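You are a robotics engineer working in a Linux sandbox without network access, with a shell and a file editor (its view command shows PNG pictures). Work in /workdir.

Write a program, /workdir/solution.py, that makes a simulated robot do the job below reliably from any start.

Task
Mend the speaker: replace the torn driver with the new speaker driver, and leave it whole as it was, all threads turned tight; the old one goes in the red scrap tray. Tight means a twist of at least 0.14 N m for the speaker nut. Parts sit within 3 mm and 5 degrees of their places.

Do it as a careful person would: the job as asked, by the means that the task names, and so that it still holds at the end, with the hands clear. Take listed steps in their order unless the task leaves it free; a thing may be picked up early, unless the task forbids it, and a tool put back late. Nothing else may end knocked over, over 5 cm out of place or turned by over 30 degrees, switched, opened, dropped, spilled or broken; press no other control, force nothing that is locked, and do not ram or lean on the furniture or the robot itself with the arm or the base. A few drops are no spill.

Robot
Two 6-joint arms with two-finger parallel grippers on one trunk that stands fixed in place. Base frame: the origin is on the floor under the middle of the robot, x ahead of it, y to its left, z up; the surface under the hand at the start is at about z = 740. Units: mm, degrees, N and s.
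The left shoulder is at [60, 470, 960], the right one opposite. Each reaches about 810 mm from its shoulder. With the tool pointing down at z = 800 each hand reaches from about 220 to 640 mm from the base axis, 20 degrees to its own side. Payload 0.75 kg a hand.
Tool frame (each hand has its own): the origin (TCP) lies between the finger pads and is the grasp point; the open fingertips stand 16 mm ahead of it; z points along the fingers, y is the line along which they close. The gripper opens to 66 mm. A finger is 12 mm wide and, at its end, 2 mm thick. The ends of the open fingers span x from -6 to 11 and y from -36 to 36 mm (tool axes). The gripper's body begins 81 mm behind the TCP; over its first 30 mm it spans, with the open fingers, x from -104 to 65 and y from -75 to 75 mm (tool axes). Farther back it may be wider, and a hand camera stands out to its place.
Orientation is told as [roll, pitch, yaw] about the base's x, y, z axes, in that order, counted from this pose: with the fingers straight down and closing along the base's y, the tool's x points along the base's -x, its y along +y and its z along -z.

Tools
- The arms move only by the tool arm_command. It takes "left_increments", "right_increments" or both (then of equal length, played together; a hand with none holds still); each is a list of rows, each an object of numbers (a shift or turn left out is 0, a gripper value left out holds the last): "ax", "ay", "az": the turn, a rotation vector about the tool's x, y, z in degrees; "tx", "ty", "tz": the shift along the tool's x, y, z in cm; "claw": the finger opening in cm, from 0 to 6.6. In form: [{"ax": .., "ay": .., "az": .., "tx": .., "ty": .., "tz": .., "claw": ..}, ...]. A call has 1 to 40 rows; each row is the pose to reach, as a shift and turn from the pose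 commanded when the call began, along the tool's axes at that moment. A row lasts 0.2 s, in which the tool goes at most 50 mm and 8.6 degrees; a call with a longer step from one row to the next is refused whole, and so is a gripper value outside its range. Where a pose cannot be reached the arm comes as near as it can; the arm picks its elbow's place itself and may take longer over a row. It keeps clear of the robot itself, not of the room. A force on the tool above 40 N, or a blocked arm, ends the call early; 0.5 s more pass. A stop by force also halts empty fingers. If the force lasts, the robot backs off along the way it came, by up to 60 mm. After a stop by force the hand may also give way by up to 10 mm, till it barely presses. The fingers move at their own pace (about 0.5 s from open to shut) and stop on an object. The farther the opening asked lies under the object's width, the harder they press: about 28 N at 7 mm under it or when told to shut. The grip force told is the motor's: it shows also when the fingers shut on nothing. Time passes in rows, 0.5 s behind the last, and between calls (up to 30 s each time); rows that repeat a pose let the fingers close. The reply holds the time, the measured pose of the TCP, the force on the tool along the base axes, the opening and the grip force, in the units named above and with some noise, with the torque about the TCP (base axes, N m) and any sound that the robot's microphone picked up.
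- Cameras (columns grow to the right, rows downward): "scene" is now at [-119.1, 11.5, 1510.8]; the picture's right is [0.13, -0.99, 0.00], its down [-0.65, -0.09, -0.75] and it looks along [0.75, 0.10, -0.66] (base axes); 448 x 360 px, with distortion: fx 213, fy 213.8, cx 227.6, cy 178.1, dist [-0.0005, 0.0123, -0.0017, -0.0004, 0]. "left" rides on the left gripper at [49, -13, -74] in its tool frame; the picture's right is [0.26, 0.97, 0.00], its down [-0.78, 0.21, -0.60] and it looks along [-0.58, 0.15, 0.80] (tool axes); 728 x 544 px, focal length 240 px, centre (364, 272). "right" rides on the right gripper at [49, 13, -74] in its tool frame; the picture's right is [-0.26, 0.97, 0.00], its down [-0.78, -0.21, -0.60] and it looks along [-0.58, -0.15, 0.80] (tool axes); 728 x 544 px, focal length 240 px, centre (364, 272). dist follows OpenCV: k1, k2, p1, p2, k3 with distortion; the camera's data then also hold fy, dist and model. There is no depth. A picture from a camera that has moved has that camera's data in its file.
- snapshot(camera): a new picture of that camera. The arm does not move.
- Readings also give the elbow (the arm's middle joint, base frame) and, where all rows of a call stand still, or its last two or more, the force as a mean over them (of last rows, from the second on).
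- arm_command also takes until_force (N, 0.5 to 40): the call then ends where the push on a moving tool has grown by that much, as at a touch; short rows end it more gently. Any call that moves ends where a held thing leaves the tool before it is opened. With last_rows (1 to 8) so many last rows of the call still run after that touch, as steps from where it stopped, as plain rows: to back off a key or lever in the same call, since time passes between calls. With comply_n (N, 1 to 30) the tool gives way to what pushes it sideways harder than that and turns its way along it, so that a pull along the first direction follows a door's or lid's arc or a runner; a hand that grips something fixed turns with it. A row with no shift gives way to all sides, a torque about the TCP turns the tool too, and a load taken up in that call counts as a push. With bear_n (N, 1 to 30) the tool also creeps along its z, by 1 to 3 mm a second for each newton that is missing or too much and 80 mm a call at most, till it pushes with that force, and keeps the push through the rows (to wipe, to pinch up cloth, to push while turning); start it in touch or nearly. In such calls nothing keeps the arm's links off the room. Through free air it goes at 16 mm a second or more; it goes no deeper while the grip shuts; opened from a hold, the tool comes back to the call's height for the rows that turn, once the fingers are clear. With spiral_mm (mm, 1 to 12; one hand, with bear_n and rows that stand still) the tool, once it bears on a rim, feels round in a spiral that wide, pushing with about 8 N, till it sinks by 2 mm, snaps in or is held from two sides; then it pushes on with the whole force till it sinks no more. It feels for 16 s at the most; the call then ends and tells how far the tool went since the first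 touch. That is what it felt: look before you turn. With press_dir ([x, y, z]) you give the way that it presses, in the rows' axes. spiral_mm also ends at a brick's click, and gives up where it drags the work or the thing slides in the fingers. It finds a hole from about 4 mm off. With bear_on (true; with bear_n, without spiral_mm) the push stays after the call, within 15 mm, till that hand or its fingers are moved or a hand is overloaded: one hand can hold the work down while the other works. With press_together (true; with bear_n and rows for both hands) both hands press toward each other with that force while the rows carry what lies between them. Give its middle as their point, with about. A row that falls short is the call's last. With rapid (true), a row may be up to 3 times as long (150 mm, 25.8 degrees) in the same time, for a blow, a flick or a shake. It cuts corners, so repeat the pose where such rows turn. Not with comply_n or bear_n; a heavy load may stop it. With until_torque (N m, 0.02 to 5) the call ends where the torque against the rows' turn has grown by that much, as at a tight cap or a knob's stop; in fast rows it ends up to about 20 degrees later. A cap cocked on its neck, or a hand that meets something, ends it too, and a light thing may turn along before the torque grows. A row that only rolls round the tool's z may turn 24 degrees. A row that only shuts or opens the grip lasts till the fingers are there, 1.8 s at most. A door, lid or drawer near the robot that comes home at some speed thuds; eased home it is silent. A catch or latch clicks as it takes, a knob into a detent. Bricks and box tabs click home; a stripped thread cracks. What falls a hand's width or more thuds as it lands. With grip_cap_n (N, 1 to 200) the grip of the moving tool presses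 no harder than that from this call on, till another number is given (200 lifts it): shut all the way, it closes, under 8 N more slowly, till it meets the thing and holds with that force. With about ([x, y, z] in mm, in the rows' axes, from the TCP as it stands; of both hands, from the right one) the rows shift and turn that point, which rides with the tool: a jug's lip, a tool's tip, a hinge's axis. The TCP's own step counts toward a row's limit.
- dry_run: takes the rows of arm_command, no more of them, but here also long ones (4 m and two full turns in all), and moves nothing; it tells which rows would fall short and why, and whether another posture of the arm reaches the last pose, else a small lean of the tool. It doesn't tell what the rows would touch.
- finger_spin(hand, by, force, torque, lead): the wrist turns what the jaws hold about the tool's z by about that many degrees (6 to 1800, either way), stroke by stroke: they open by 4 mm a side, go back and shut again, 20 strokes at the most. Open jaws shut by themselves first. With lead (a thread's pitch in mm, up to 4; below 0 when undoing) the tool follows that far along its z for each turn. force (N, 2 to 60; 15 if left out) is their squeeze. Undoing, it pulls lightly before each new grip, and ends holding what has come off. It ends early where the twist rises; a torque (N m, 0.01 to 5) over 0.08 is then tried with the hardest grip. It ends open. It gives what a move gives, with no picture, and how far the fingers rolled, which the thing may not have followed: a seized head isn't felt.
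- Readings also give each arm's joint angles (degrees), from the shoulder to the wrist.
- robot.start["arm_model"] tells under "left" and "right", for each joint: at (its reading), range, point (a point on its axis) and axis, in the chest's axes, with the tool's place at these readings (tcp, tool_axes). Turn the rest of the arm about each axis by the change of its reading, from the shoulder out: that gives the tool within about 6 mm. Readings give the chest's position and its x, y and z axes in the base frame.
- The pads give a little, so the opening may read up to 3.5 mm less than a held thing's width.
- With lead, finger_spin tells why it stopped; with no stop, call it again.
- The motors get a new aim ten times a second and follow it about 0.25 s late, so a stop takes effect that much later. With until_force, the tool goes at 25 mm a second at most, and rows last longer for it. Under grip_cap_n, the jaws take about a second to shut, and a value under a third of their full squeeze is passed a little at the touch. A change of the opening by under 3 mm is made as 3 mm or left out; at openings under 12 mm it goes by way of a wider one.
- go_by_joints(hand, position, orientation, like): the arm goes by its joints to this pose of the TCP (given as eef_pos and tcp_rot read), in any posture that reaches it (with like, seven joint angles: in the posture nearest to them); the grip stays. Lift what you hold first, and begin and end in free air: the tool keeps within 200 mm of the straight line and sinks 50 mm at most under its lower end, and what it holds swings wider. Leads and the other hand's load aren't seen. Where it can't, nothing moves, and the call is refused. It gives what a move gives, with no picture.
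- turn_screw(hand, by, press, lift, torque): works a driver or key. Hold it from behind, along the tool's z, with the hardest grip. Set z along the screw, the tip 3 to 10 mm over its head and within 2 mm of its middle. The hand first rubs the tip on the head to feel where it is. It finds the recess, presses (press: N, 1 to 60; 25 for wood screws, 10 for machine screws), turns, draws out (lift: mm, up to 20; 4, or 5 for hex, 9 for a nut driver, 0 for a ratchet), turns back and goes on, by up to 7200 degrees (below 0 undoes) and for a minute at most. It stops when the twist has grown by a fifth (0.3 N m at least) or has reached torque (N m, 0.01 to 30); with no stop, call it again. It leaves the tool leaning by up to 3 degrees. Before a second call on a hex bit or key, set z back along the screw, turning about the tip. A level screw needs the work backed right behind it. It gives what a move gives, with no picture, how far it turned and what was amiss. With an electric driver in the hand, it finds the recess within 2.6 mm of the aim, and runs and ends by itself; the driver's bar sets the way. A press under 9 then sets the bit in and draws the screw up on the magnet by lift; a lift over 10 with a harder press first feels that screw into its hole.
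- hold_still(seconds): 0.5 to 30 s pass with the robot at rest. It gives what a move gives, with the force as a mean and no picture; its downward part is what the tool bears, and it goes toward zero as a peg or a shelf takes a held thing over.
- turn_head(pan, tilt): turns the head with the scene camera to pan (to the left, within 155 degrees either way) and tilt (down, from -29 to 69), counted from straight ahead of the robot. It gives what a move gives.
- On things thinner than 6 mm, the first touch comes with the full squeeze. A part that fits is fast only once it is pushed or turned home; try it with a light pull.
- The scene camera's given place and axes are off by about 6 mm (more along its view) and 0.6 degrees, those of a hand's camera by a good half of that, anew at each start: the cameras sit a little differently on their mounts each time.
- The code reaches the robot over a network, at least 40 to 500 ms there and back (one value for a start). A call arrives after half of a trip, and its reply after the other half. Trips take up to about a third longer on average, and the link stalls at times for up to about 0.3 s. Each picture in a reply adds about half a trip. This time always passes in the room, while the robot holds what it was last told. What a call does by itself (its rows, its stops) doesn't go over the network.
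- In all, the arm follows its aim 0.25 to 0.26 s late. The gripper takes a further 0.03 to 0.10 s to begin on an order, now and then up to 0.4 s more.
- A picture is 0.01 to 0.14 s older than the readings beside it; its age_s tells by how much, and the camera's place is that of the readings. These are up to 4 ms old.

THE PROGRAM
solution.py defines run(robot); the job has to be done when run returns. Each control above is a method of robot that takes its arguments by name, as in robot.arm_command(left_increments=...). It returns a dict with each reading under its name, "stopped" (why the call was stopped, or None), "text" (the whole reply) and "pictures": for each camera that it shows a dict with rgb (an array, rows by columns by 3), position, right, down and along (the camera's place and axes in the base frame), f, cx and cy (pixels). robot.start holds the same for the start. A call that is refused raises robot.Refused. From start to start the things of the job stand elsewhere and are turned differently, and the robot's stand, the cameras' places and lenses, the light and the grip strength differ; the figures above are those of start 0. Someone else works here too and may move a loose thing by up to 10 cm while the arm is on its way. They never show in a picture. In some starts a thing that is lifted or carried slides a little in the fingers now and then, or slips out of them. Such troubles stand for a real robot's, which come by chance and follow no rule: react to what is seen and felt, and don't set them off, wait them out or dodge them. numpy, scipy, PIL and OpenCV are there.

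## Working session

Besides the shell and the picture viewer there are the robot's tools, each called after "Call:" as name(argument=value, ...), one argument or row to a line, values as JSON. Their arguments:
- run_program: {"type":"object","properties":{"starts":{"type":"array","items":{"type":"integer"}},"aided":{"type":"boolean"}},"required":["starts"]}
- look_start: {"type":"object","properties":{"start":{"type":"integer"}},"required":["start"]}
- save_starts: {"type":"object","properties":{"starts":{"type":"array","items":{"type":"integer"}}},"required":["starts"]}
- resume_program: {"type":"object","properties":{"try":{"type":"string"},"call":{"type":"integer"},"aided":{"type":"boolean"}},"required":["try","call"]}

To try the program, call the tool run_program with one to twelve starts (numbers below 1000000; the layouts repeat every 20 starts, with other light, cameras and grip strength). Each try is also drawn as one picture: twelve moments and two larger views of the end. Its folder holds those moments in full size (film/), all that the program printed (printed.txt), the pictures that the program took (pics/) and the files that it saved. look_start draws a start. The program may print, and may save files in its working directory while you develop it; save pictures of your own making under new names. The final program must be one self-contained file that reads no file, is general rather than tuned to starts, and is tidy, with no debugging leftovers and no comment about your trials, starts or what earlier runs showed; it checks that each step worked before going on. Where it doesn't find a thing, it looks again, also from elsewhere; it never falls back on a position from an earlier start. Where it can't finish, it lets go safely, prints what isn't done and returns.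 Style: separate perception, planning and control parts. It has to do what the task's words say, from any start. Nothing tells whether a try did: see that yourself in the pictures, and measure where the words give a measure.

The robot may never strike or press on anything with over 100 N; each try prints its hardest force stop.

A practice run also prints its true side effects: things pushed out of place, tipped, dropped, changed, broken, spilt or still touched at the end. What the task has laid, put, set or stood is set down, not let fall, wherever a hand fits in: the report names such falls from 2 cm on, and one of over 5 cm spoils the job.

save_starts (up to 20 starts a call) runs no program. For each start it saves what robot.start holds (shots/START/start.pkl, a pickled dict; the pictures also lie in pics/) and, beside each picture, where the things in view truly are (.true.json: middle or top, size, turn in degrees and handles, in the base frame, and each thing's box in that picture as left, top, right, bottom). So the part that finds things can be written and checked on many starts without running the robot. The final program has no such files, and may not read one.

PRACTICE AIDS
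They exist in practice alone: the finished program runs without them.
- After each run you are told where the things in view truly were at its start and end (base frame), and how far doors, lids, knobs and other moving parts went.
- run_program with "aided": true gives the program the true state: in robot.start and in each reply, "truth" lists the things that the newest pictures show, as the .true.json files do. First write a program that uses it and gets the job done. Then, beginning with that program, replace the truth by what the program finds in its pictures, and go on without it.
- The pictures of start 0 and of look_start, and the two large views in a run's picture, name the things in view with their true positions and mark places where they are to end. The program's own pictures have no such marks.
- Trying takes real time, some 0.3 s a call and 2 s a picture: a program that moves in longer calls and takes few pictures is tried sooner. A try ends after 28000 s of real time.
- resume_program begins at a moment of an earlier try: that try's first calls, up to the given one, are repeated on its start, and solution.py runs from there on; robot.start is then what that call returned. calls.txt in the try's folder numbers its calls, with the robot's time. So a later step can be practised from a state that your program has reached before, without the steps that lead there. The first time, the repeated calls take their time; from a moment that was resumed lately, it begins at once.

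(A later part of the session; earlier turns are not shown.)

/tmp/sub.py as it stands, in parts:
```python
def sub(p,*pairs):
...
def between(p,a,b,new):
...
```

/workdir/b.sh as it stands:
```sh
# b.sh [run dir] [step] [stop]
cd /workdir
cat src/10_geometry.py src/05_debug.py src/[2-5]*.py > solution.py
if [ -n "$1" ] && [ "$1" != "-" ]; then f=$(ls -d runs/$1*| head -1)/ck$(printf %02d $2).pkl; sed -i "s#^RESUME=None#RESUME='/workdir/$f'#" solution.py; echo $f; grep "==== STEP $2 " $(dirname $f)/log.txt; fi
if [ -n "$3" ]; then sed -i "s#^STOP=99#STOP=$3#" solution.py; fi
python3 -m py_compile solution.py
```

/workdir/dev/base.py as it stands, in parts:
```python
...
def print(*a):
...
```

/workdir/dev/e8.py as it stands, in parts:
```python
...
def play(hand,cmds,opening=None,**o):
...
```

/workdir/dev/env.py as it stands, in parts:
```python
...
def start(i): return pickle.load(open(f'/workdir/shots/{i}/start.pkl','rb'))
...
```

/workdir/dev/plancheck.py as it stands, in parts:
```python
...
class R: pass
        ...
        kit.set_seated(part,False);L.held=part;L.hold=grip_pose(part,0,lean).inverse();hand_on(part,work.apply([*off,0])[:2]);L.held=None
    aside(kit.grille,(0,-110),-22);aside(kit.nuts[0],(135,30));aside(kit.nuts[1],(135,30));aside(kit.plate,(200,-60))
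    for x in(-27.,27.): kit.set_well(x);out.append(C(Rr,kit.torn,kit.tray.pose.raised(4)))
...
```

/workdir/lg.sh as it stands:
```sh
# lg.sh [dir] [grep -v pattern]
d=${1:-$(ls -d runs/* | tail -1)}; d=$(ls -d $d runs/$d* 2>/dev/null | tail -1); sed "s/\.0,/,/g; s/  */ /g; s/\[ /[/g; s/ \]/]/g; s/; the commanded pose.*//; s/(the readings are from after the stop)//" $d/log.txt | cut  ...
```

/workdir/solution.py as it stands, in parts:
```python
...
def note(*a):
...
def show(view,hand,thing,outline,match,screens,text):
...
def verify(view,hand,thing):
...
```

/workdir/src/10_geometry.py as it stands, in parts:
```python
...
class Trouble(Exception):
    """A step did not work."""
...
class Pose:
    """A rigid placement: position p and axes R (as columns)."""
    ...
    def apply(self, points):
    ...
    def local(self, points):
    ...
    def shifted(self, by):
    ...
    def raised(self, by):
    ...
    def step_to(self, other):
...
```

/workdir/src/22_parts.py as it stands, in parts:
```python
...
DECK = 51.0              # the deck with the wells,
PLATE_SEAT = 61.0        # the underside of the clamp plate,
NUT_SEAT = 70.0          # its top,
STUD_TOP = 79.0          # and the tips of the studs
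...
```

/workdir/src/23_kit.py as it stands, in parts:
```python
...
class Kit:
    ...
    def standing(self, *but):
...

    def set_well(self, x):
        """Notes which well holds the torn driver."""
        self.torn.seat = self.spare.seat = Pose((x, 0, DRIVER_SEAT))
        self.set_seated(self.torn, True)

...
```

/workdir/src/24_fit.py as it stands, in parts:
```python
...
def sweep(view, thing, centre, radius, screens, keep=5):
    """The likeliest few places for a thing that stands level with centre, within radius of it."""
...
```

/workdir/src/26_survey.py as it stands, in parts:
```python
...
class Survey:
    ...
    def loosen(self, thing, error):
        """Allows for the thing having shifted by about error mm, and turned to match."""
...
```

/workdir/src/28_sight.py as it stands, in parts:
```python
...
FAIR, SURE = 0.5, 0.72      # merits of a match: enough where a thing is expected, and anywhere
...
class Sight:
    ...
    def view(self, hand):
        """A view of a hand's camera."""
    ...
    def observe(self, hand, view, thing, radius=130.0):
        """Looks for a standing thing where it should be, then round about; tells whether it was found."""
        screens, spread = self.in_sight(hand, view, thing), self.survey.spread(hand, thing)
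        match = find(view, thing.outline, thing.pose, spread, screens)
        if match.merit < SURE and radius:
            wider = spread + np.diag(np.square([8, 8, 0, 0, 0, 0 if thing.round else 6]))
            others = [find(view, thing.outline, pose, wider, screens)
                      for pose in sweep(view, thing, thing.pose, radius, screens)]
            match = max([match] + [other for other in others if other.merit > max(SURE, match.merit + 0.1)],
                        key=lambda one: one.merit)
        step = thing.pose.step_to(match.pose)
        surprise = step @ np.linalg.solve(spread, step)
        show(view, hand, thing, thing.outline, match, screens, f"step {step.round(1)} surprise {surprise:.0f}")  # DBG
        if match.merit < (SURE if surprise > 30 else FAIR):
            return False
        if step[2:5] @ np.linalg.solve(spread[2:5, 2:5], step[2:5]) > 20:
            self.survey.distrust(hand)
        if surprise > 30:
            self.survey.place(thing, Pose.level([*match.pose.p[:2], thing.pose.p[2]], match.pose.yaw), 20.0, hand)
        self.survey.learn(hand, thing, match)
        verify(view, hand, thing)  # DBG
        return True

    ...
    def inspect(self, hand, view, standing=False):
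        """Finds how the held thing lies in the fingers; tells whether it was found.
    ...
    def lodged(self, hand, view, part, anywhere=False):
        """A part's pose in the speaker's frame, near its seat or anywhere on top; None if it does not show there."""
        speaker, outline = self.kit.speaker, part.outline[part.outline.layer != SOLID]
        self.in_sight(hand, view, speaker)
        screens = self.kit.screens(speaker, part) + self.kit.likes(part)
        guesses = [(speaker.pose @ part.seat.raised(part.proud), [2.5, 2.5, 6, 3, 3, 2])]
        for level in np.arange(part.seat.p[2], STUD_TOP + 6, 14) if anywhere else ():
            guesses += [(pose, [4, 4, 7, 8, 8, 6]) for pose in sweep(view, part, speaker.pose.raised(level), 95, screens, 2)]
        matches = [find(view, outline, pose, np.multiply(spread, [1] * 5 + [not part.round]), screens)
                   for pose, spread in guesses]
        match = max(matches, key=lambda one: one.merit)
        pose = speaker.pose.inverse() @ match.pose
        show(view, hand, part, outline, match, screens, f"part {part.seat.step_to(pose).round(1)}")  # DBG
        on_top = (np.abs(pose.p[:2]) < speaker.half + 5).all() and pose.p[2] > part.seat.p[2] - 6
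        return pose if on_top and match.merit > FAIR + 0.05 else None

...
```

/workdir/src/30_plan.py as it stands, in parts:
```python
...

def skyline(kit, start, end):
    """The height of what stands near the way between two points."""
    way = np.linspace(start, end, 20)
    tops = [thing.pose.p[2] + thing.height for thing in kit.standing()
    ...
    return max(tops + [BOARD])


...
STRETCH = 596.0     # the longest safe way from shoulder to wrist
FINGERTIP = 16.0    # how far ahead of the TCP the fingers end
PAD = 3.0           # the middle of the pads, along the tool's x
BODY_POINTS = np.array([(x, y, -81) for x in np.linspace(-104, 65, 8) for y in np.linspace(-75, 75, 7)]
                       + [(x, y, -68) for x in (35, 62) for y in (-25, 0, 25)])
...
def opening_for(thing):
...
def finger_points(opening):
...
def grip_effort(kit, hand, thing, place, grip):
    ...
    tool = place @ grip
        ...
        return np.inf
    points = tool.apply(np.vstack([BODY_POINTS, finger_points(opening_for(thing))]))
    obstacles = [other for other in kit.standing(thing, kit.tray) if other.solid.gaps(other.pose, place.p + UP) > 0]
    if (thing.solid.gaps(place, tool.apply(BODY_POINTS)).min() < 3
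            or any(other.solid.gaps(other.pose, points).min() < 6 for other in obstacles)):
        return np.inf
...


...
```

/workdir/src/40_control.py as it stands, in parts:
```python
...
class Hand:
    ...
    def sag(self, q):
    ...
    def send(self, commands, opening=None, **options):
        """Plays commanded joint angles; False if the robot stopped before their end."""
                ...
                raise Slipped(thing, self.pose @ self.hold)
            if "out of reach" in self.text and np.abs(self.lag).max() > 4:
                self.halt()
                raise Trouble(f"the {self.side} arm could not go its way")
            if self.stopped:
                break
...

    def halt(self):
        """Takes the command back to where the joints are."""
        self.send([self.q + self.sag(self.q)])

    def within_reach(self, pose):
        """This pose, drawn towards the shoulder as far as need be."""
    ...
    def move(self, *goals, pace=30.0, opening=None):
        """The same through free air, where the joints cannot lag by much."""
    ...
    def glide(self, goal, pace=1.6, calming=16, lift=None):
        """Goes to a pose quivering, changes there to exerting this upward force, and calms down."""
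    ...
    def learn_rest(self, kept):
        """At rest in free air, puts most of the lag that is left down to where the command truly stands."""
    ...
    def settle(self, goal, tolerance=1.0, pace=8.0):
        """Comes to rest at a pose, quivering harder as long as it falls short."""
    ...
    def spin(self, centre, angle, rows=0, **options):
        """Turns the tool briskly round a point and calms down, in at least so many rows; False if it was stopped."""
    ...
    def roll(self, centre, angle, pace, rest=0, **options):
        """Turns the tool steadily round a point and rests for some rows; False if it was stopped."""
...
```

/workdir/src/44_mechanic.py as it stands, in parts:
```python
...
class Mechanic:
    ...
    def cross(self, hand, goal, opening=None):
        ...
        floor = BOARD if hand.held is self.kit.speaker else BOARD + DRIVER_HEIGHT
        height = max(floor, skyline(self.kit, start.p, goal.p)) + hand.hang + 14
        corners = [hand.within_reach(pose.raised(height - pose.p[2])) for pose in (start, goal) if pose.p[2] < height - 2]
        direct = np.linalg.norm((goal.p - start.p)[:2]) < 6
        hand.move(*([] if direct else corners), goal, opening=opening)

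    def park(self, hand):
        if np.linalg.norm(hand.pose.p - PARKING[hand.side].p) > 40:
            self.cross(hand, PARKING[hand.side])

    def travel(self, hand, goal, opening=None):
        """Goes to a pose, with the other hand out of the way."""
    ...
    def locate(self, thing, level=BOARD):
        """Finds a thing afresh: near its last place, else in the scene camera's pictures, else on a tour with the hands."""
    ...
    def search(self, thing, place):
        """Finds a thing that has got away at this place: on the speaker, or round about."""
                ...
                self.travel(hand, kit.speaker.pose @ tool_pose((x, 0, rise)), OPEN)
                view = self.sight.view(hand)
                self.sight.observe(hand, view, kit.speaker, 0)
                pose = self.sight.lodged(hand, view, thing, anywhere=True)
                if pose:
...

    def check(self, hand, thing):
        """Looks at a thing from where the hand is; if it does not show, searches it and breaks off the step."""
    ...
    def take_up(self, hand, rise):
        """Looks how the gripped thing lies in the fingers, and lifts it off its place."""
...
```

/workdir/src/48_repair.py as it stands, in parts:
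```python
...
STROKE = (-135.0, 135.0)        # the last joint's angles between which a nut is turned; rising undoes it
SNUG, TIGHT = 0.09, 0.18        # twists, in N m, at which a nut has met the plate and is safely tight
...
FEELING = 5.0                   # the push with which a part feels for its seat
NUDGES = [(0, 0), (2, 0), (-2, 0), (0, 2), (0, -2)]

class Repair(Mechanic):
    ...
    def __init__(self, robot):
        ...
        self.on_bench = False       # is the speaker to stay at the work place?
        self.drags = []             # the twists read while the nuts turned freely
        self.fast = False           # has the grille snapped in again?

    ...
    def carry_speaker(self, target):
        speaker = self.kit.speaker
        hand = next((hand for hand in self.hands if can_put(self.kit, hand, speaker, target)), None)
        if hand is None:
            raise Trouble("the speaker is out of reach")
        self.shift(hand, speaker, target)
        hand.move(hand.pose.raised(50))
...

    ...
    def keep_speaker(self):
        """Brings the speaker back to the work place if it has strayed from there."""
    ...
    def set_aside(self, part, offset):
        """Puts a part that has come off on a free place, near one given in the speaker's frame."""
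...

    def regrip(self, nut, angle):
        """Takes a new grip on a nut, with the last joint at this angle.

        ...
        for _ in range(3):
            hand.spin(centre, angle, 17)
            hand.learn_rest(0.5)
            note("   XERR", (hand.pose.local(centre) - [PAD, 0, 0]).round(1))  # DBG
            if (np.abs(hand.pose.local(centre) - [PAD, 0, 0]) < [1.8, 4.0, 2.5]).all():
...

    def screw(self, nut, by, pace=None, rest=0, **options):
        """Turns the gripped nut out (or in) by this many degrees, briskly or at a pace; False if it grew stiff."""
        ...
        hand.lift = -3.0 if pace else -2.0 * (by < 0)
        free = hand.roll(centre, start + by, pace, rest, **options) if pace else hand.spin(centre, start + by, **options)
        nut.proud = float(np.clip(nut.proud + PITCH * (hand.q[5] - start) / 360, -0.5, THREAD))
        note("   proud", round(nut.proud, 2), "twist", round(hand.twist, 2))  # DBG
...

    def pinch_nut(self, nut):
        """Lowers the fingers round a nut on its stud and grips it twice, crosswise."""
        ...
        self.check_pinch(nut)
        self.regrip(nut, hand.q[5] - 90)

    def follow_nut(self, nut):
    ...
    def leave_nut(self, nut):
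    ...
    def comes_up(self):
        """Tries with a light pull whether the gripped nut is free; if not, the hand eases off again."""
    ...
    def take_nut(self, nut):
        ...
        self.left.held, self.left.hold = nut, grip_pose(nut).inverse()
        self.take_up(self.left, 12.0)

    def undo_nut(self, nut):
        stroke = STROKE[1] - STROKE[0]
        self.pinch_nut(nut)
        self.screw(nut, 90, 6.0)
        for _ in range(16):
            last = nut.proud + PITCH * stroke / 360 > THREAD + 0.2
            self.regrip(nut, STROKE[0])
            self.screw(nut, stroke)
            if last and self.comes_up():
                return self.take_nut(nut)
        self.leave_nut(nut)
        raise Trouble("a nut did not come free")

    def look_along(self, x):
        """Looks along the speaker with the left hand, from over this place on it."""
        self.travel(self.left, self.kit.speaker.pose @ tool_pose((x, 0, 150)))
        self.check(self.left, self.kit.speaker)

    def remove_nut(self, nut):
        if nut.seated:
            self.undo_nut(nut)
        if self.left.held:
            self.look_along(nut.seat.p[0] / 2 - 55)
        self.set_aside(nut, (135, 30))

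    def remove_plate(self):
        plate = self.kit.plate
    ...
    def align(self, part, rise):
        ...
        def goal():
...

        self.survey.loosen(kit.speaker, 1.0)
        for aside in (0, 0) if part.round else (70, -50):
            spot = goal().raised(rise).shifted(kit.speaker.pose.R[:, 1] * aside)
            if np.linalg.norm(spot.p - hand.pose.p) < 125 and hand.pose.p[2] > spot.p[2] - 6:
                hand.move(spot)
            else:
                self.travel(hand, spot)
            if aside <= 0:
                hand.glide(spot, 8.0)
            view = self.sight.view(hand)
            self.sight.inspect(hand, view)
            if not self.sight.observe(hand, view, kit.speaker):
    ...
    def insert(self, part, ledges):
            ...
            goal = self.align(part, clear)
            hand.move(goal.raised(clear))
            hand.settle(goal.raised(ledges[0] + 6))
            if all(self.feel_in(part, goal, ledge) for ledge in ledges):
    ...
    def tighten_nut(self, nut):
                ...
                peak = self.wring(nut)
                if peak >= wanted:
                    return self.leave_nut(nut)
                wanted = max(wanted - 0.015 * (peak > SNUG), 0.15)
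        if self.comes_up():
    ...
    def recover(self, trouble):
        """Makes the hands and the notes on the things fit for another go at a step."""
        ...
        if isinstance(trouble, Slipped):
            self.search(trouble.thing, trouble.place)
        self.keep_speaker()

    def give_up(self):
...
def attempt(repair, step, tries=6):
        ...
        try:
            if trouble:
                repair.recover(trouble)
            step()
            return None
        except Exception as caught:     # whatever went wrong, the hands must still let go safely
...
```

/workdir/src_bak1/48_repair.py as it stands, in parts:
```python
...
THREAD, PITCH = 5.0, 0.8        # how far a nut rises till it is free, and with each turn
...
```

```bash
cd /workdir && rm -rf src_bak2 && cp -r src src_bak2 && cat dev/sub.py && cat > dev/p31.py <<'EOF'
exec(open('/workdir/dev/sub.py').read())
sub('40_control.py','''            if "out of reach" in self.text and np.abs(self.lag).max() > 4:
                self.halt()
                raise Trouble(f"the {self.side} arm could not go its way")
''','''            if "out of reach" in self.text:
                short, self.lag = np.abs(self.lag).max(), self.sag(self.q)
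                if short > 6:
                    raise Trouble(f"the {self.side} arm could not go its way")
''','''    def halt(self):
        """Takes the command back to where the joints are."""
        self.send([self.q + self.sag(self.q)])

''','')

sub('30_plan.py','''    points = tool.apply(np.vstack([BODY_POINTS, finger_points(opening_for(thing))]))
''','''    points = tool.apply(np.vstack([BODY_POINTS, finger_points(opening_for(thing))]))
    if points[:, 0].min() < TRUNK:
        return np.inf
''','''FINGERTIP = 16.0 ''','''TRUNK = 160.0       # the hands keep ahead of this x
FINGERTIP = 16.0 ''',
'''def skyline(kit, start, end):''','''def gateway(kit, thing, start, end):
    """The point by which a carried part leaves or nears the speaker's flank, so that it is over the speaker only briefly."""
    speaker = kit.speaker
    if speaker.pose is None:
        return None
    flank = speaker.half[1] + thing.half[1] + 8
    inner, outer = sorted(speaker.pose.local([start, end]), key=lambda point: np.abs(point[:2] / speaker.half).max())
    if (np.abs(inner[:2]) > speaker.half).any() or abs(outer[0] - inner[0]) < 25:
        return None
    return speaker.pose.apply([inner[0], np.copysign(flank, outer[1]), 0])


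def skyline(kit, start, end):''')

sub('44_mechanic.py','''        height = max(floor, skyline(self.kit, start.p, goal.p)) + hand.hang + 14
        corners = [hand.within_reach(pose.raised(height - pose.p[2])) for pose in (start, goal) if pose.p[2] < height - 2]
        direct = np.linalg.norm((goal.p - start.p)[:2]) < 6
        hand.move(*([] if direct else corners), goal, opening=opening)
''','''        height = max(floor, skyline(self.kit, start.p, goal.p)) + hand.hang + 14
        rise, descent = ([pose.raised(height - pose.p[2])] * int(pose.p[2] < height - 2) for pose in (start, goal))
        gate = hand.held and gateway(self.kit, hand.held, start.p, goal.p)
        if gate is not None:
            nearer = min(start, goal, key=lambda pose: np.linalg.norm((pose.p - gate)[:2]))
            rise.append(Pose([*gate[:2], height], nearer.R))
        direct = np.linalg.norm((goal.p - start.p)[:2]) < 6
        hand.move(*([] if direct else map(hand.within_reach, rise + descent)), goal, opening=opening)
''')

sub('28_sight.py','''            match = max([match] + [other for other in others if other.merit > max(SURE, match.merit + 0.1)],
                        key=lambda one: one.merit)
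''','''            others = [other for other in others if other.merit > max(SURE, match.merit + 0.1)
                      and not self.kit.twin_at(thing, other.pose.p)]
            match = max([match] + others, key=lambda one: one.merit)
''','''        for level in np.arange(part.seat.p[2], STUD_TOP + 6, 14) if anywhere else ():
            guesses += [(pose, [4, 4, 7, 8, 8, 6]) for pose in sweep(view, part, speaker.pose.raised(level), 95, screens, 2)]
''','''        for level, play in self.kit.landings(part) if anywhere else ():
            guesses += [(pose, [4, 4, play, play + 1, play + 1, 6])
                        for pose in sweep(view, part, speaker.pose.raised(level), 95, screens, 2)]
''')

sub('23_kit.py','''    def set_well(self, x):''','''    def twin_at(self, thing, point):
        """Does another thing of the same looks lie at about this point?"""
        return any(other.outline is thing.outline and np.linalg.norm((other.pose.p - point)[:2]) < 25
                   for other in self.standing(thing))

    def landings(self, part):
        """The heights at which a part may come to lie on the speaker, each with its play."""
        if part in self.nuts:
            return [(NUT_SEAT, 0.5), (STUD_TOP, 0.5)]
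        if part.round:
            return [(DECK, 0.5), (PLATE_SEAT, 0.5)]
        return [(level, 7.0) for level in np.arange(part.seat.p[2], STUD_TOP + 6, 14)]

    def set_well(self, x):''')

sub('48_repair.py','''        self.drags = []  ''','''        self.leads = {}             # how far each kind of spin has to aim off
        self.drags = []  ''',
'''        speaker = self.kit.speaker
        if speaker.pose is None and not any(hand.held is speaker for hand in self.hands):
            self.locate(speaker)
        if self.on_bench and (speaker.pose is None or np.abs(self.work.step_to(speaker.pose)).max() > 45):
''','''        speaker = self.kit.speaker
        if self.work and speaker.pose is None and not any(hand.held is speaker for hand in self.hands):
            self.locate(speaker)
        if self.on_bench and (speaker.pose is None or (np.abs(self.work.step_to(speaker.pose)) > STRAY).any()):
''','''NUDGES = ''','''STRAY = [40, 55, 9, 9, 9, 18]   # how far the speaker may shift and turn from the work place
NUDGES = ''',
'''    def regrip(self, nut, angle):''','''    def whirl(self, kind, centre, angle, rows=0, **options):
        """Spins the tool round a point, aiming off by what spins of this kind have missed it by."""
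        hand, lead = self.left, self.leads.get(kind, np.zeros(3))
        free = hand.spin(centre + lead, angle, rows, **options)
        if free:
            self.leads[kind] = np.clip(lead + 0.6 * (centre - hand.pads) * [1, 1, hand.opening > 30], -7, 7)
        return free

    def regrip(self, nut, angle):''',
'''            hand.spin(centre, angle, 17)
            hand.learn_rest(0.5)
''','''            self.whirl((nut, "open", round((angle - hand.q[5]) / 200)), centre, angle, 17)
''',
'''        free = hand.roll(centre, start + by, pace, rest, **options) if pace else hand.spin(centre, start + by, **options)
''','''        free = (hand.roll(centre, start + by, pace, rest, **options) if pace else
                self.whirl((nut, "shut", round(by / 200)), centre, start + by, **options))
''',
'''        self.regrip(nut, hand.q[5] - 90)
''','''        self.regrip(nut, hand.q[5] - np.copysign(90, hand.q[5]))
''')
between('48_repair.py','    def undo_nut(self, nut):','    def remove_plate(self):','''    def undo_nut(self, nut):
        """A nut that has left its thread may bind on the stud, so the turning ends soon after that."""
        stroke = STROKE[1] - STROKE[0]
        self.pinch_nut(nut)
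        self.screw(nut, np.clip(STROKE[1] - self.left.q[5], 30, 90), 6.0)
        for _ in range(16):
            remaining = (THREAD + 0.25 - nut.proud) * 360 / PITCH
            self.regrip(nut, STROKE[0])
            if remaining > stroke:
                self.screw(nut, stroke)
                continue
            for by in (remaining, stroke - remaining):
                self.screw(nut, by, until_torque=SNUG + 0.03)
                if self.comes_up():
                    return self.take_nut(nut)
        self.leave_nut(nut)
        raise Trouble("a nut did not come free")

    def remove_nut(self, nut):
        if nut.seated:
            self.undo_nut(nut)
            self.check(self.left, self.kit.speaker)
        self.set_aside(nut, (nut.seat.p[0], 88))

''')
sub('48_repair.py','''        self.take_up(self.left, 12.0)
''','''        self.take_up(self.left, 22.0)
''')
between('48_repair.py','        self.survey.loosen(kit.speaker, 1.0)\n        for aside in','            view = self.sight.view(hand)\n            self.sight.inspect(hand, view)\n            if not self.sight.observe','''        self.survey.loosen(kit.speaker, 1.0)
        side = np.copysign(1, kit.speaker.pose.local(hand.pose.p)[1])
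        for aside, last in ((0, True), (0, True)) if part.round else ((85 * side - 13, False), (55 * side - 8, True)):
            spot = goal().raised(rise).shifted(kit.speaker.pose.R[:, 1] * aside)
            if np.linalg.norm(spot.p - hand.pose.p) < 45 and hand.pose.p[2] > spot.p[2] - 6:
                hand.move(spot)
            else:
                self.travel(hand, spot)
            if last:
                hand.glide(spot, 8.0)
''')
sub('48_repair.py','''            hand.move(goal.raised(clear))
            hand.settle(''','''            if not part.round:
                hand.move(hand.pose.raised(12), goal.raised(clear + 12), goal.raised(clear), pace=20.0)
            hand.settle(''',
'''            if trouble:
                repair.recover(trouble)
            step()''','''            if trouble:
                repair.recover(trouble)
            repair.keep_speaker()
            step()''',
'''            self.search(trouble.thing, trouble.place)
        self.keep_speaker()
''','''            self.search(trouble.thing, trouble.place)
''',
'''                if peak >= wanted:
                    return''','''                if peak >= wanted:
                    print(f"A nut is turned tight with {peak:.2f} N m.")
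                    return''')
EOF
python3 dev/p31.py && sh b.sh && sed -i 's/aside(kit.nuts\[0\],(135,30));aside(kit.nuts\[1\],(135,30))/aside(kit.nuts[0],(-70,88));aside(kit.nuts[1],(70,88))/' dev/plancheck.py && timeout 500 python3 dev/plancheck.py
```

```text
def sub(p,*pairs):
    p='/workdir/src/'+p; s=open(p).read()
    for a,b in zip(pairs[::2],pairs[1::2]):
        assert a in s,(p,a); s=s.replace(a,b)
    open(p,'w').write(s)
def between(p,a,b,new):
    p='/workdir/src/'+p; s=open(p).read()
    i=s.index(a); j=s.index(b,i) if b else len(s)
    open(p,'w').write(s[:i]+new+s[j:])
0 w(355,95)|new (446,-21)>(450,40) r25|spk l0|gri >(530,130) |nut >(280,20)X |nut >(300,260) |cla >(410,300) |r15|r33|l0|l0|l0|l0|l0 0.8
1 w(355,95)|spk l0|gri >(460,250)X |nut >(290,-40) |nut >(300,260) |cla >(410,340)X |r15|r33|l0|l0|l0|l0|l0 0.6
2 w(355,95)|new (552,124)>(540,140) l15|spk l0|gri >(460,220) |nut >(460,50) |nut >(310,260) |cla >(370,300) |r15|r33|l0|l0|l0|l0|l0 0.9
3 w(355,95)|new (308,161)>(260,160) l0|spk l0|gri >(470,100) |nut >(250,20) |nut >(270,220) |cla >(410,300) |r15|r33|l0|l0|l0|l0|l0 0.7
4 w(355,95)|new (393,-67)>(260,-70) r0|spk l0|gri >(460,220) |nut >(250,20) |nut >(250,160) |cla >(370,300) |r15|r33|l0|l0|l0|l0|l0 0.9
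5 w(355,95)|new (336,98)>(260,100) l0|spk l0|gri >(470,90) |nut >(250,20) |nut >(250,160) |cla >(410,300) |r15|r33|l0|l0|l0|l0|l0 0.7
6 w(355,95)|new (392,137)>(450,140) l0|spk l0|gri >(450,280) |nut >(250,20) |nut >(250,160) |cla >(360,300) |r15|r33|l0|l0|l0|l0|l0 0.7
7 w(355,95)|spk r20|gri >(520,110) |nut >(280,20)X |nut >(280,160)X |cla >(370,300) |r15|r33|l0|l0|l0|l0|l0 0.6
8 w(355,95)|new (430,22)>(450,40) l0|spk l0|gri >(460,220) |nut >(250,20) |nut >(250,160) |cla >(370,300) |r15|r33|l0|l0|l0|l0|l0 0.8
9 w(355,95)|spk l0|gri >(410,270)X |nut >(250,20) |nut >(250,160) |cla >(410,360)X |r15|r33|l0|l0|l0|l0|l0 0.6
10 w(355,95)|new (394,-73)>(260,-70) r0|spk l0|gri >(450,220) |nut >(250,20) |nut >(250,160) |cla >(310,290)X |r15|r33|l0|l0|l0|l0|l0 0.6
11 w(355,95)|spk l0|gri >(470,90) |nut >(320,-40) |nut >(350,260) |cla >(410,300) |r15|r33|l0|l0|l0|l0|l0 0.5
12 w(355,95)|spk l0|gri >(470,90) |nut >(250,20) |nut >(250,160) |cla >(470,290) |r15|r33|l0|l0|l0|l0|l0 0.4
13 w(355,95)|FAIL new driver|spk l0|gri >(470,90) |nut >(280,20)X |nut >(270,160)X |cla >(410,290)X |r15|r33|new (498,-118)>(320,-50) r0|l0|l0|l0|l0|l0 1.6
14 w(355,95)|spk l0|gri >(460,250) |nut >(250,20) |nut >(250,160) |cla >(370,300) |r15|r33|l0|l0|l0|l0|l0 0.3
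15 w(360,95)|new (476,20)>(460,50) l15|spk l0|gri >(540,140) |nut >(350,-40) |nut >(330,260) |cla >(420,300) |r15|r33|l0|l0|l0|l0|l0 0.4
16 w(355,95)|spk l0|gri >(470,90) |nut >(280,60)X |nut >(280,160)X |cla >(470,290) |r15|r33|l0|l0|l0|l0|l0 0.4
17 w(355,95)|FAIL new driver|spk l0|gri >(470,90) |nut >(310,-40) |nut >(290,230) |cla >(410,300) |r15|r33|new (583,17)>(550,160) l33|l0|l0|l0|l0|l0 1.0
18 w(355,95)|new (459,-58)>(450,40) r25|spk l0|gri >(470,180) |nut >(250,20) |nut >(250,160) |cla >(390,300) |r15|r33|l0|l0|l0|l0|l0 0.6
19 w(355,95)|FAIL new driver|spk l0|gri >(470,90) |nut >(270,20)X |nut >(280,160)X |cla >(410,300) |r15|r33|new (522,-113)>(320,-50) r0|l0|l0|l0|l0|l0 2.0
```

```bash
cd /workdir && cat > dev/p32.py <<'EOF'
exec(open('/workdir/dev/sub.py').read())
between('30_plan.py','def gateway(','def skyline(','''def gateway(kit, hand, start, goal, height):
    """The poses by which a carried part leaves or nears the speaker's flank, so that it is over the speaker only briefly."""
    speaker = kit.speaker
    if hand.held is None or speaker.pose is None:
        return []
    inner, outer = sorted((start, goal), key=lambda pose: np.abs(speaker.pose.local(pose.p)[:2] / speaker.half).max())
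    inside, outside = speaker.pose.local([inner.p, outer.p])
    if (np.abs(inside[:2]) > speaker.half).any() or abs(outside[0] - inside[0]) < 25:
        return []
    flank = speaker.half[1] + hand.held.half[1] + 8
    gates = [Pose(speaker.pose.apply([inside[0], y, height - speaker.pose.p[2]]), inner.R) for y in (flank, -flank)]
    return [min(gates, key=lambda gate: np.linalg.norm(gate.p - outer.p) + 5 * np.linalg.norm(hand.within_reach(gate).p - gate.p))]


''')
between('44_mechanic.py','        gate = hand.held and gateway','    def park(','''        corners = rise + gateway(self.kit, hand, start, goal, height) + descent
        direct = np.linalg.norm((goal.p - start.p)[:2]) < 6
        hand.move(*([] if direct else map(hand.within_reach, corners)), goal, opening=opening)

''')
EOF
python3 dev/p32.py
cat > final.sh <<'EOF'
# builds the final solution.py (no debugging) from src/
cd /workdir
cat src/10_geometry.py src/[2-5]*.py | grep -v '# DBG$' | sed 's/for index, (name, step) in enumerate(todo):/for index, (_, step) in enumerate(todo):/' > solution.py
python3 -m py_compile solution.py && python3 -m pyflakes solution.py 2>/dev/null; grep -n 'note(\|DBG\|verify(\|show(' solution.py; wc -l solution.py
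EOF
sh final.sh; sh b.sh
```

```text
2096 solution.py
```

Call:
run_program(
  starts=[37,39,20,27],
  aided=true,
)

```text
start 37: the program ran to its end; ended at 1744 s after 590 calls; force stops 0; side effects: none; picture: runs/031_start37/film.png
truly, at the start (base frame, mm): speaker body middle [507.0, 184.0, 789.0], turned -58.0 degrees; speaker driver middle [583.0, 17.0, 763.0], turned -85.0 degrees; speaker grille middle [507.0, 184.0, 817.0], turned -58.0 degrees; red scrap tray top [589.0, -324.0, 744.0], turned -87.0 degrees; work board middle [547.0, 97.0, 745.0], turned -86.0 degrees; scrap tray middle [589.0, -324.0, 750.0], turned -87.0 degrees; speaker leaflet middle [720.0, 108.0, 883.0], turned -86.0 degrees
truly, at the end (base frame, mm): speaker body middle [526.0, 180.0, 789.0], turned -53.0 degrees; speaker grille middle [526.0, 180.0, 817.0], turned -52.0 degrees; torn driver middle [594.0, -324.0, 757.0], turned -176.0 degrees; red scrap tray top [595.0, -322.0, 744.0], turned -87.0 degrees; scrap tray middle [595.0, -322.0, 750.0], turned -87.0 degrees
A nut is turned tight with 0.18 N m.
A nut is turned tight with 0.20 N m.
The speaker is mended and the torn driver lies in the scrap tray.

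start 39: the program ran to its end; ended at 1469 s after 526 calls; force stops 0; side effects: none; picture: runs/031_start39/film.png
truly, at the start (base frame, mm): speaker body middle [390.0, 91.0, 789.0], turned -59.0 degrees; speaker driver middle [522.0, -113.0, 763.0], turned -22.0 degrees; speaker grille middle [390.0, 91.0, 817.0], turned -59.0 degrees; red scrap tray top [530.0, -321.0, 744.0], turned -54.0 degrees; work board middle [522.0, 88.0, 745.0], turned -92.0 degrees; speaker leaflet middle [695.0, 82.0, 883.0], turned -92.0 degrees
truly, at the end (base frame, mm): speaker body middle [388.0, 83.0, 789.0], turned -60.0 degrees; speaker grille middle [388.0, 83.0, 817.0], turned -60.0 degrees; torn driver middle [534.0, -321.0, 757.0], turned -175.0 degrees; red scrap tray top [534.0, -320.0, 744.0], turned -54.0 degrees; scrap tray middle [534.0, -320.0, 750.0], turned -54.0 degrees
A nut is turned tight with 0.19 N m.
A nut is turned tight with 0.20 N m.
The speaker is mended and the torn driver lies in the scrap tray.

start 20: the program ran to its end; ended at 932 s after 345 calls; force stops 0; side effects: none; picture: runs/031_start20/film.png
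truly, at the start (base frame, mm): speaker body middle [518.0, 199.0, 789.0], turned -121.0 degrees; speaker driver middle [446.0, -21.0, 763.0], turned 27.0 degrees; speaker grille middle [518.0, 199.0, 817.0], turned -121.0 degrees; red scrap tray top [558.0, -215.0, 744.0], turned -94.0 degrees; work board middle [541.0, 184.0, 745.0], turned -94.0 degrees; scrap tray middle [558.0, -215.0, 750.0], turned -94.0 degrees; speaker leaflet middle [714.0, 173.0, 883.0], turned -94.0 degrees
truly, at the end (base frame, mm): speaker body middle [286.0, 92.0, 778.0], turned -90.0 degrees; speaker driver middle [277.0, 119.0, 778.0], turned -90.0 degrees; speaker driver middle [459.0, 34.0, 763.0], turned 27.0 degrees; driver clamp middle [258.0, 92.0, 777.0], turned -91.0 degrees; speaker nut middle [248.0, 162.0, 778.0], turned 90.0 degrees; speaker nut middle [265.0, -30.0, 756.0], turned -108.0 degrees; speaker grille middle [532.0, 131.0, 771.0], turned -89.0 degrees; torn driver middle [276.0, 65.0, 777.0], turned -91.0 degrees; red scrap tray top [558.0, -215.0, 744.0], turned -94.0 degrees; scrap tray middle [558.0, -215.0, 750.0], turned -94.0 degrees; work board middle [541.0, 185.0, 745.0], turned -94.0 degrees
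Stopped, as the speaker was not found. Not done: taking the second nut off; taking the clamp plate off; finding the torn driver; putting the torn driver in the scrap tray; fitting the new driver; fitting the clamp plate; screwing the first nut on; screwing the second nut on and tight; screwing the first nut tight; pressing the grille on; putting the speaker back; drawing the hands back.

start 27: the program ran to its end; ended at 1718 s after 663 calls; force stops 3, the hardest at 47 N; side effects: sk body is still touched; picture: runs/031_start27/film.png
truly, at the start (base frame, mm): speaker body middle [521.0, -102.0, 789.0], turned -87.0 degrees; speaker driver middle [445.0, 188.0, 763.0], turned 90.0 degrees; speaker grille middle [521.0, -102.0, 817.0], turned -87.0 degrees; red scrap tray top [450.0, -361.0, 744.0], turned -98.0 degrees; work board middle [527.0, 99.0, 745.0], turned -89.0 degrees; scrap tray middle [450.0, -361.0, 750.0], turned -98.0 degrees; speaker leaflet middle [701.0, 103.0, 883.0], turned -89.0 degrees
truly, at the end (base frame, mm): speaker body middle [351.0, 70.0, 826.0], turned -104.0 degrees; speaker grille middle [352.0, 70.0, 855.0], turned -104.0 degrees; work board middle [528.0, 99.0, 745.0], turned -89.0 degrees; speaker leaflet middle [701.0, 103.0, 883.0], turned -89.0 degrees
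A nut is turned tight with 0.21 N m.
A nut is turned tight with 0.22 N m.
While letting go, there is no place within reach for the speaker.
While letting go, the right hand was stopped.
Stopped, as the speaker is out of reach. Not done: putting the speaker back; drawing the hands back.
```

```bash
cd /workdir; cat > sl.sh <<'EOF'
# short log
sh lg.sh $1 | grep -v '^ [lr] #' | grep -v '^ at \|^ settle\|proud\|XERR' | grep -v '^SEE.*share=\(0\.[789]\|1\).*surprise [0-9]$\|^SEE.*share=\(0\.[6789]\|1\).*held \[-\?[01]\.[0-9]* -\?0\.[0-9]* -\?[01]\.' | cut -c1-${2:-190}
EOF
sh sl.sh 031_start20 | head -90
```

```text
==== STEP 0 finding the speaker and the new driver call 0 real 0 cpu 1
SPOT speaker [(array([512., 198.]), 59, 134, 0.95), (array([593., 215.]), 148, 136, 0.56), (array([541., 122.]), 157, 136, 0.46), (array([511., 197.]), 59, 134, 0.95), (array([656., 272.]), 
SPOT new driver [(array([438., -19.]), 90, 65, 0.88), (array([630., 157.]), 90, 66, 0.36), (array([688., 312.]), 90, 66, 0.35), (array([731., 382.]), 90, 65, 0.32), (array([660., 107.]), 90,
SPOT scrap tray [(array([551., -210.]), 176, 98, 0.95), (array([547., -211.]), 86, 98, 1.0)]
==== STEP 1 bringing the speaker within reach of both hands call 8 real 28 cpu 7
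==== STEP 2 taking the grille off call 45 real 147 cpu 12
==== STEP 3 taking the first nut off call 78 real 288 cpu 15
PULL 4.7 [0.4 0.2 -1.4]
SEE 19 l nut n=24 share=0.96 held [-0.8 0.1 -2.2 -1.4 -0.2 0.]
==== STEP 4 taking the second nut off call 137 real 555 cpu 19
TROUBLE the fingers did not hold the nut 
SEE 24 l speaker n=127 share=0.10 step [-24.6 0.8 -0.3 0. 0. -17.5] surprise 7
SEE 25 l speaker n=126 share=0.22 step [-72.6 9.3 -0.2 -0.2 0.1 -2.1] surprise 6
SEE 26 l speaker n=141 share=0.26 step [-71.7 18.1 -0.4 0. 0.1 -2.] surprise 6
SEE 27 l speaker n=178 share=0.31 step [-55.5 -20.3 17.5 -1.7 -4. -0.8] surprise 85
SPOT speaker [(array([644., 354.]), 16, 200, 0.39), (array([259., 111.]), 90, 171, 0.29), (array([178., 27.]), 95, 180, 0.13), (array([240., 25.]), 44, 198, 0.23), (array([275., 70.]), 146, 
SPOT speaker [(array([258., 58.]), 89, 172, 0.35), (array([259., 112.]), 89, 170, 0.32), (array([183., 46.]), 93, 169, 0.14), (array([223., 85.]), 89, 170, 0.42), (array([219., 34.]), 83, 17
SPOT speaker [(array([223., 88.]), 89, 171, 0.43), (array([239., 23.]), 46, 198, 0.24), (array([602., -500.]), 59, 91, 0.13), (array([140., -377.]), 27, 104, 0.14), (array([182., -7.]), 87, 
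SPOT speaker [(array([221., 137.]), 92, 170, 0.31), (array([174., 24.]), 93, 180, 0.12), (array([644., 354.]), 16, 200, 0.32), (array([237., 64.]), 49, 198, 0.24), (array([174., 74.]), 97, 1
SEE 28 l speaker n=154 share=0.17 step [-5.3 -5.9 1.8 -0.1 -0.1 -4.3] surprise 1
SEE 29 l speaker n=79 share=0.44 step [-28.1 -70. 3.5 -0.1 -0.3 -1.3] surprise 8
SEE 30 l speaker n=154 share=0.09 step [-25.2 -19.7 0.8 0. -0.1 -4.5] surprise 1
SEE 31 l speaker n=131 share=0.17 step [10.4 -34.8 13.7 -1.2 -1.5 0.4] surprise 20
SEE 32 l speaker n=141 share=0.24 step [59.6 -40.2 28.4 0.4 -3.6 -4.2] surprise 83
SEE 33 l speaker n=164 share=0.23 step [34.5 42.2 -1.9 0.4 0.3 -4.] surprise 4
SEE 34 r speaker n=129 share=0.14 step [-68.5 -43. 2. -0.2 -0.2 0.5] surprise 10
SEE 35 r speaker n=127 share=0.10 step [-53.1 34.7 0. -0.1 0.1 -12.5] surprise 5
SEE 36 r speaker n=153 share=0.09 step [-8.1 -40.5 0.6 -0.1 -0.1 -0.4] surprise 2
SEE 37 r speaker n=178 share=0.13 step [43. -32. 5.8 0.2 -1.1 16.9] surprise 10
SEE 38 r speaker n=158 share=0.19 step [-7.9 51.9 -8.4 -1.2 1. -3.3] surprise 18
SEE 39 r speaker n=162 share=0.14 step [20.3 -0.1 2.6 0.4 -0.2 2.1] surprise 1
TROUBLE the speaker was not found 
SPOT speaker [(array([275., 71.]), 146, 198, 0.22), (array([259., 114.]), 89, 171, 0.32), (array([645., 355.]), 16, 200, 0.37), (array([179., 6.]), 93, 181, 0.12), (array([179., 65.]), 96, 1
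SPOT speaker [(array([215., -56.]), 79, 180, 0.22), (array([259., 104.]), 89, 170, 0.33), (array([184., -9.]), 87, 181, 0.16), (array([239., 27.]), 46, 198, 0.22), (array([645., 354.]), 18, 
SPOT speaker [(array([222., 37.]), 86, 175, 0.34), (array([223., 88.]), 89, 171, 0.42), (array([183., -6.]), 86, 181, 0.15), (array([276., 71.]), 144, 198, 0.24), (array([221., 138.]), 92, 1
SPOT speaker [(array([642., 354.]), 17, 197, 0.34), (array([176., 63.]), 95, 181, 0.14), (array([237., -2.]), 48, 198, 0.26), (array([275., 71.]), 144, 198, 0.22), (array([181., -3.]), 87, 1
SEE 40 l speaker n=154 share=0.17 step [-4.8 -6.2 2.8 -0.2 -0.3 -4.3] surprise 1
SEE 41 l speaker n=77 share=0.44 step [-28.4 -72.5 4.2 -0.4 -0.4 -1.3] surprise 8
SEE 42 l speaker n=154 share=0.10 step [-27.5 -19.2 1.1 0. -0.1 -4.2] surprise 1
SEE 43 l speaker n=178 share=0.20 step [35.8 8.8 -20.5 2.1 2.4 1.6] surprise 33
SEE 44 l speaker n=124 share=0.15 step [84.8 -38.8 29.4 -0.6 -4.8 26.4] surprise 68
SEE 45 l speaker n=145 share=0.27 step [36.6 -10.3 -14.3 0.8 2.2 -3.8] surprise 12
SEE 46 r speaker n=136 share=0.15 step [-68.9 -40.4 3.5 -0. -0.5 0.4] surprise 11
SEE 47 r speaker n=161 share=0.14 step [-99.1 49.3 -0.5 0.2 -0. 0.2] surprise 14
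SEE 48 r speaker n=153 share=0.09 step [-12.9 -40.8 1.1 -0.1 -0.2 -0.3] surprise 2
SEE 49 r speaker n=179 share=0.12 step [50.5 -83.2 -8.8 -0.8 0.9 -2.6] surprise 17
SEE 50 r speaker n=129 share=0.19 step [-80.2 79.7 3. 0.4 -0.1 -3.1] surprise 15
SEE 51 r speaker n=162 share=0.14 step [22.1 0.8 2.2 0.2 -0.2 1.7] surprise 1
TROUBLE the speaker was not found 
SPOT speaker [(array([259., 48.]), 89, 170, 0.34), (array([645., 355.]), 16, 200, 0.37), (array([185., 1.]), 87, 180, 0.13), (array([259., 114.]), 89, 171, 0.34), (array([179., 67.]), 96, 18
SPOT speaker [(array([182., -29.]), 86, 180, 0.15), (array([276., 70.]), 145, 198, 0.23), (array([180., 55.]), 94, 169, 0.14), (array([603., 307.]), 68, 183, 0.32), (array([644., 354.]), 18,
SPOT speaker [(array([223., 89.]), 89, 171, 0.42), (array([182., -6.]), 87, 181, 0.15), (array([222., 37.]), 86, 170, 0.35), (array([533., -484.]), 62, 106, 0.1), (array([276., 71.]), 145, 1
SPOT speaker [(array([235., 36.]), 50, 198, 0.24), (array([180., 0.]), 88, 180, 0.17), (array([222., 89.]), 89, 171, 0.42), (array([175., 64.]), 95, 181, 0.12), (array([275., 71.]), 145, 198
SEE 52 l speaker n=154 share=0.16 step [-5.5 -6.5 5.2 -0.3 -0.7 -4.4] surprise 3
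SEE 53 l speaker n=78 share=0.44 step [-28.2 -70.2 4.6 -0.4 -0.4 -1.3] surprise 8
SEE 54 l speaker n=154 share=0.09 step [-18.6 -20.4 1.2 -0. -0.2 -4.5] surprise 1
SEE 55 l speaker n=142 share=0.15 step [31.3 -55.1 1.1 -0.2 0.1 1.6] surprise 5
SEE 56 l speaker n=127 share=0.15 step [104.3 -46. 5.8 -0.1 -1.1 19.5] surprise 16
SEE 57 l speaker n=145 share=0.28 step [34.5 -12.6 -12.9 0.7 2.1 -3.9] surprise 9
SEE 58 r speaker n=151 share=0.15 step [-71.2 12.3 -0.7 -0. 0.3 0.4] surprise 6
SEE 59 r speaker n=128 share=0.13 step [-43.1 38. 6.9 1.1 -0.6 -19.2] surprise 9
SEE 60 r speaker n=153 share=0.09 step [-12.1 -40.6 1.5 -0.1 -0.2 0.2] surprise 2
SEE 61 r speaker n=168 share=0.18 step [89.9 -33.3 -0.8 -0.3 -0.2 -4.3] surprise 10
SEE 62 r speaker n=116 share=0.16 step [-12.4 57.4 2. 0.2 -0.3 -42.8] surprise 9
SEE 63 r speaker n=153 share=0.14 step [-24.6 -47. -6.5 -0.8 0.6 -4.6] surprise 4
TROUBLE the speaker was not found 
SPOT speaker [(array([259., 152.]), 93, 170, 0.37), (array([184., -6.]), 87, 180, 0.13), (array([276., 70.]), 146, 198, 0.21), (array([183., 53.]), 93, 181, 0.13), (array([644., 355.]), 17, 
SPOT speaker [(array([645., 354.]), 18, 200, 0.32), (array([180., 44.]), 94, 170, 0.15), (array([216., 35.]), 78, 170, 0.29), (array([277., 71.]), 145, 198, 0.21), (array([259., 114.]), 90, 
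SPOT speaker [(array([223., 88.]), 89, 171, 0.43), (array([182., -8.]), 87, 181, 0.15), (array([221., 35.]), 86, 170, 0.36), (array([179., 50.]), 94, 180, 0.16), (array([276., 71.]), 146, 19
SPOT speaker [(array([221., 88.]), 88, 171, 0.41), (array([235., 38.]), 49, 198, 0.25), (array([180., -23.]), 87, 180, 0.16), (array([176., 62.]), 94, 181, 0.16), (array([275., 71.]), 145, 1
SEE 64 l speaker n=154 share=0.16 step [-68.2 18.6 9.1 -0.1 -1.1 -0.4] surprise 15
SEE 65 l speaker n=81 share=0.40 step [-27.9 -71.6 5.6 -0.6 -0.5 -1.4] surprise 8
SEE 66 l speaker n=154 share=0.09 step [-16.2 -20.8 1.8 -0. -0.3 -4.7] surprise 1
SEE 67 l speaker n=141 share=0.18 step [8. -52.2 10.2 -0.8 -1.1 -2.] surprise 7
SEE 68 l speaker n=131 share=0.15 step [85.6 -39.6 29.8 -0.8 -5.3 26.5] surprise 49
SEE 69 l speaker n=146 share=0.28 step [34.6 -15.1 -14.2 0.7 2.3 -3.9] surprise 10
SEE 70 r speaker n=136 share=0.15 step [-67.5 -39.2 8.1 0.2 -1.2 0.4] surprise 17
SEE 71 r speaker n=133 share=0.12 step [-42.5 37.6 9. 1.1 -0.6 -18.9] surprise 10
SEE 72 r speaker n=153 share=0.09 step [-8.3 -39.9 2.1 -0.1 -0.3 -0.3] surprise 2
SEE 73 r speaker n=178 share=0.11 step [41.1 -32.1 11.5 0.7 -1.6 17.7] surprise 11
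SEE 74 r speaker n=140 share=0.23 step [-34.6 55.9 -11.1 -0.8 1. -4.2] surprise 13
SEE 75 r speaker n=162 share=0.15 step [20. 0.1 3.7 0.3 -0.2 2.2] surprise 1
TROUBLE the speaker was not found 
SPOT speaker [(array([259., 153.]), 93, 170, 0.38), (array([276., 71.]), 146, 198, 0.24), (array([238., 33.]), 50, 198, 0.23), (array([181., 37.]), 94, 180, 0.12), (array([645., 355.]), 17, 
SPOT speaker [(array([215., -56.]), 79, 180, 0.24), (array([277., 70.]), 145, 198, 0.21), (array([216., 37.]), 80, 170, 0.25), (array([644., 354.]), 18, 200, 0.3), (array([183., -27.]), 87, 
SPOT speaker [(array([529., -484.]), 60, 92, 0.09), (array([585., -489.]), 68, 103, 0.15), (array([223., 90.]), 89, 171, 0.45), (array([140., -376.]), 27, 104, 0.15), (array([183., 8.]), 87,
SPOT speaker [(array([222., 86.]), 89, 171, 0.46), (array([235., 41.]), 50, 198, 0.27), (array([275., 71.]), 147, 198, 0.24), (array([222., 133.]), 91, 170, 0.29), (array([175., 56.]), 95, 1
SEE 76 l speaker n=154 share=0.16 step [-4.8 -5.6 1.2 -0.1 -0.2 -4.3] surprise 0
SEE 77 l speaker n=81 share=0.44 step [-28.1 -73.3 5.5 -0.7 -0.5 -1.3] surprise 8
SEE 78 l speaker n=154 share=0.05 step [-14. 25.9 0.8 0. -0.1 2.8] surprise 1
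```

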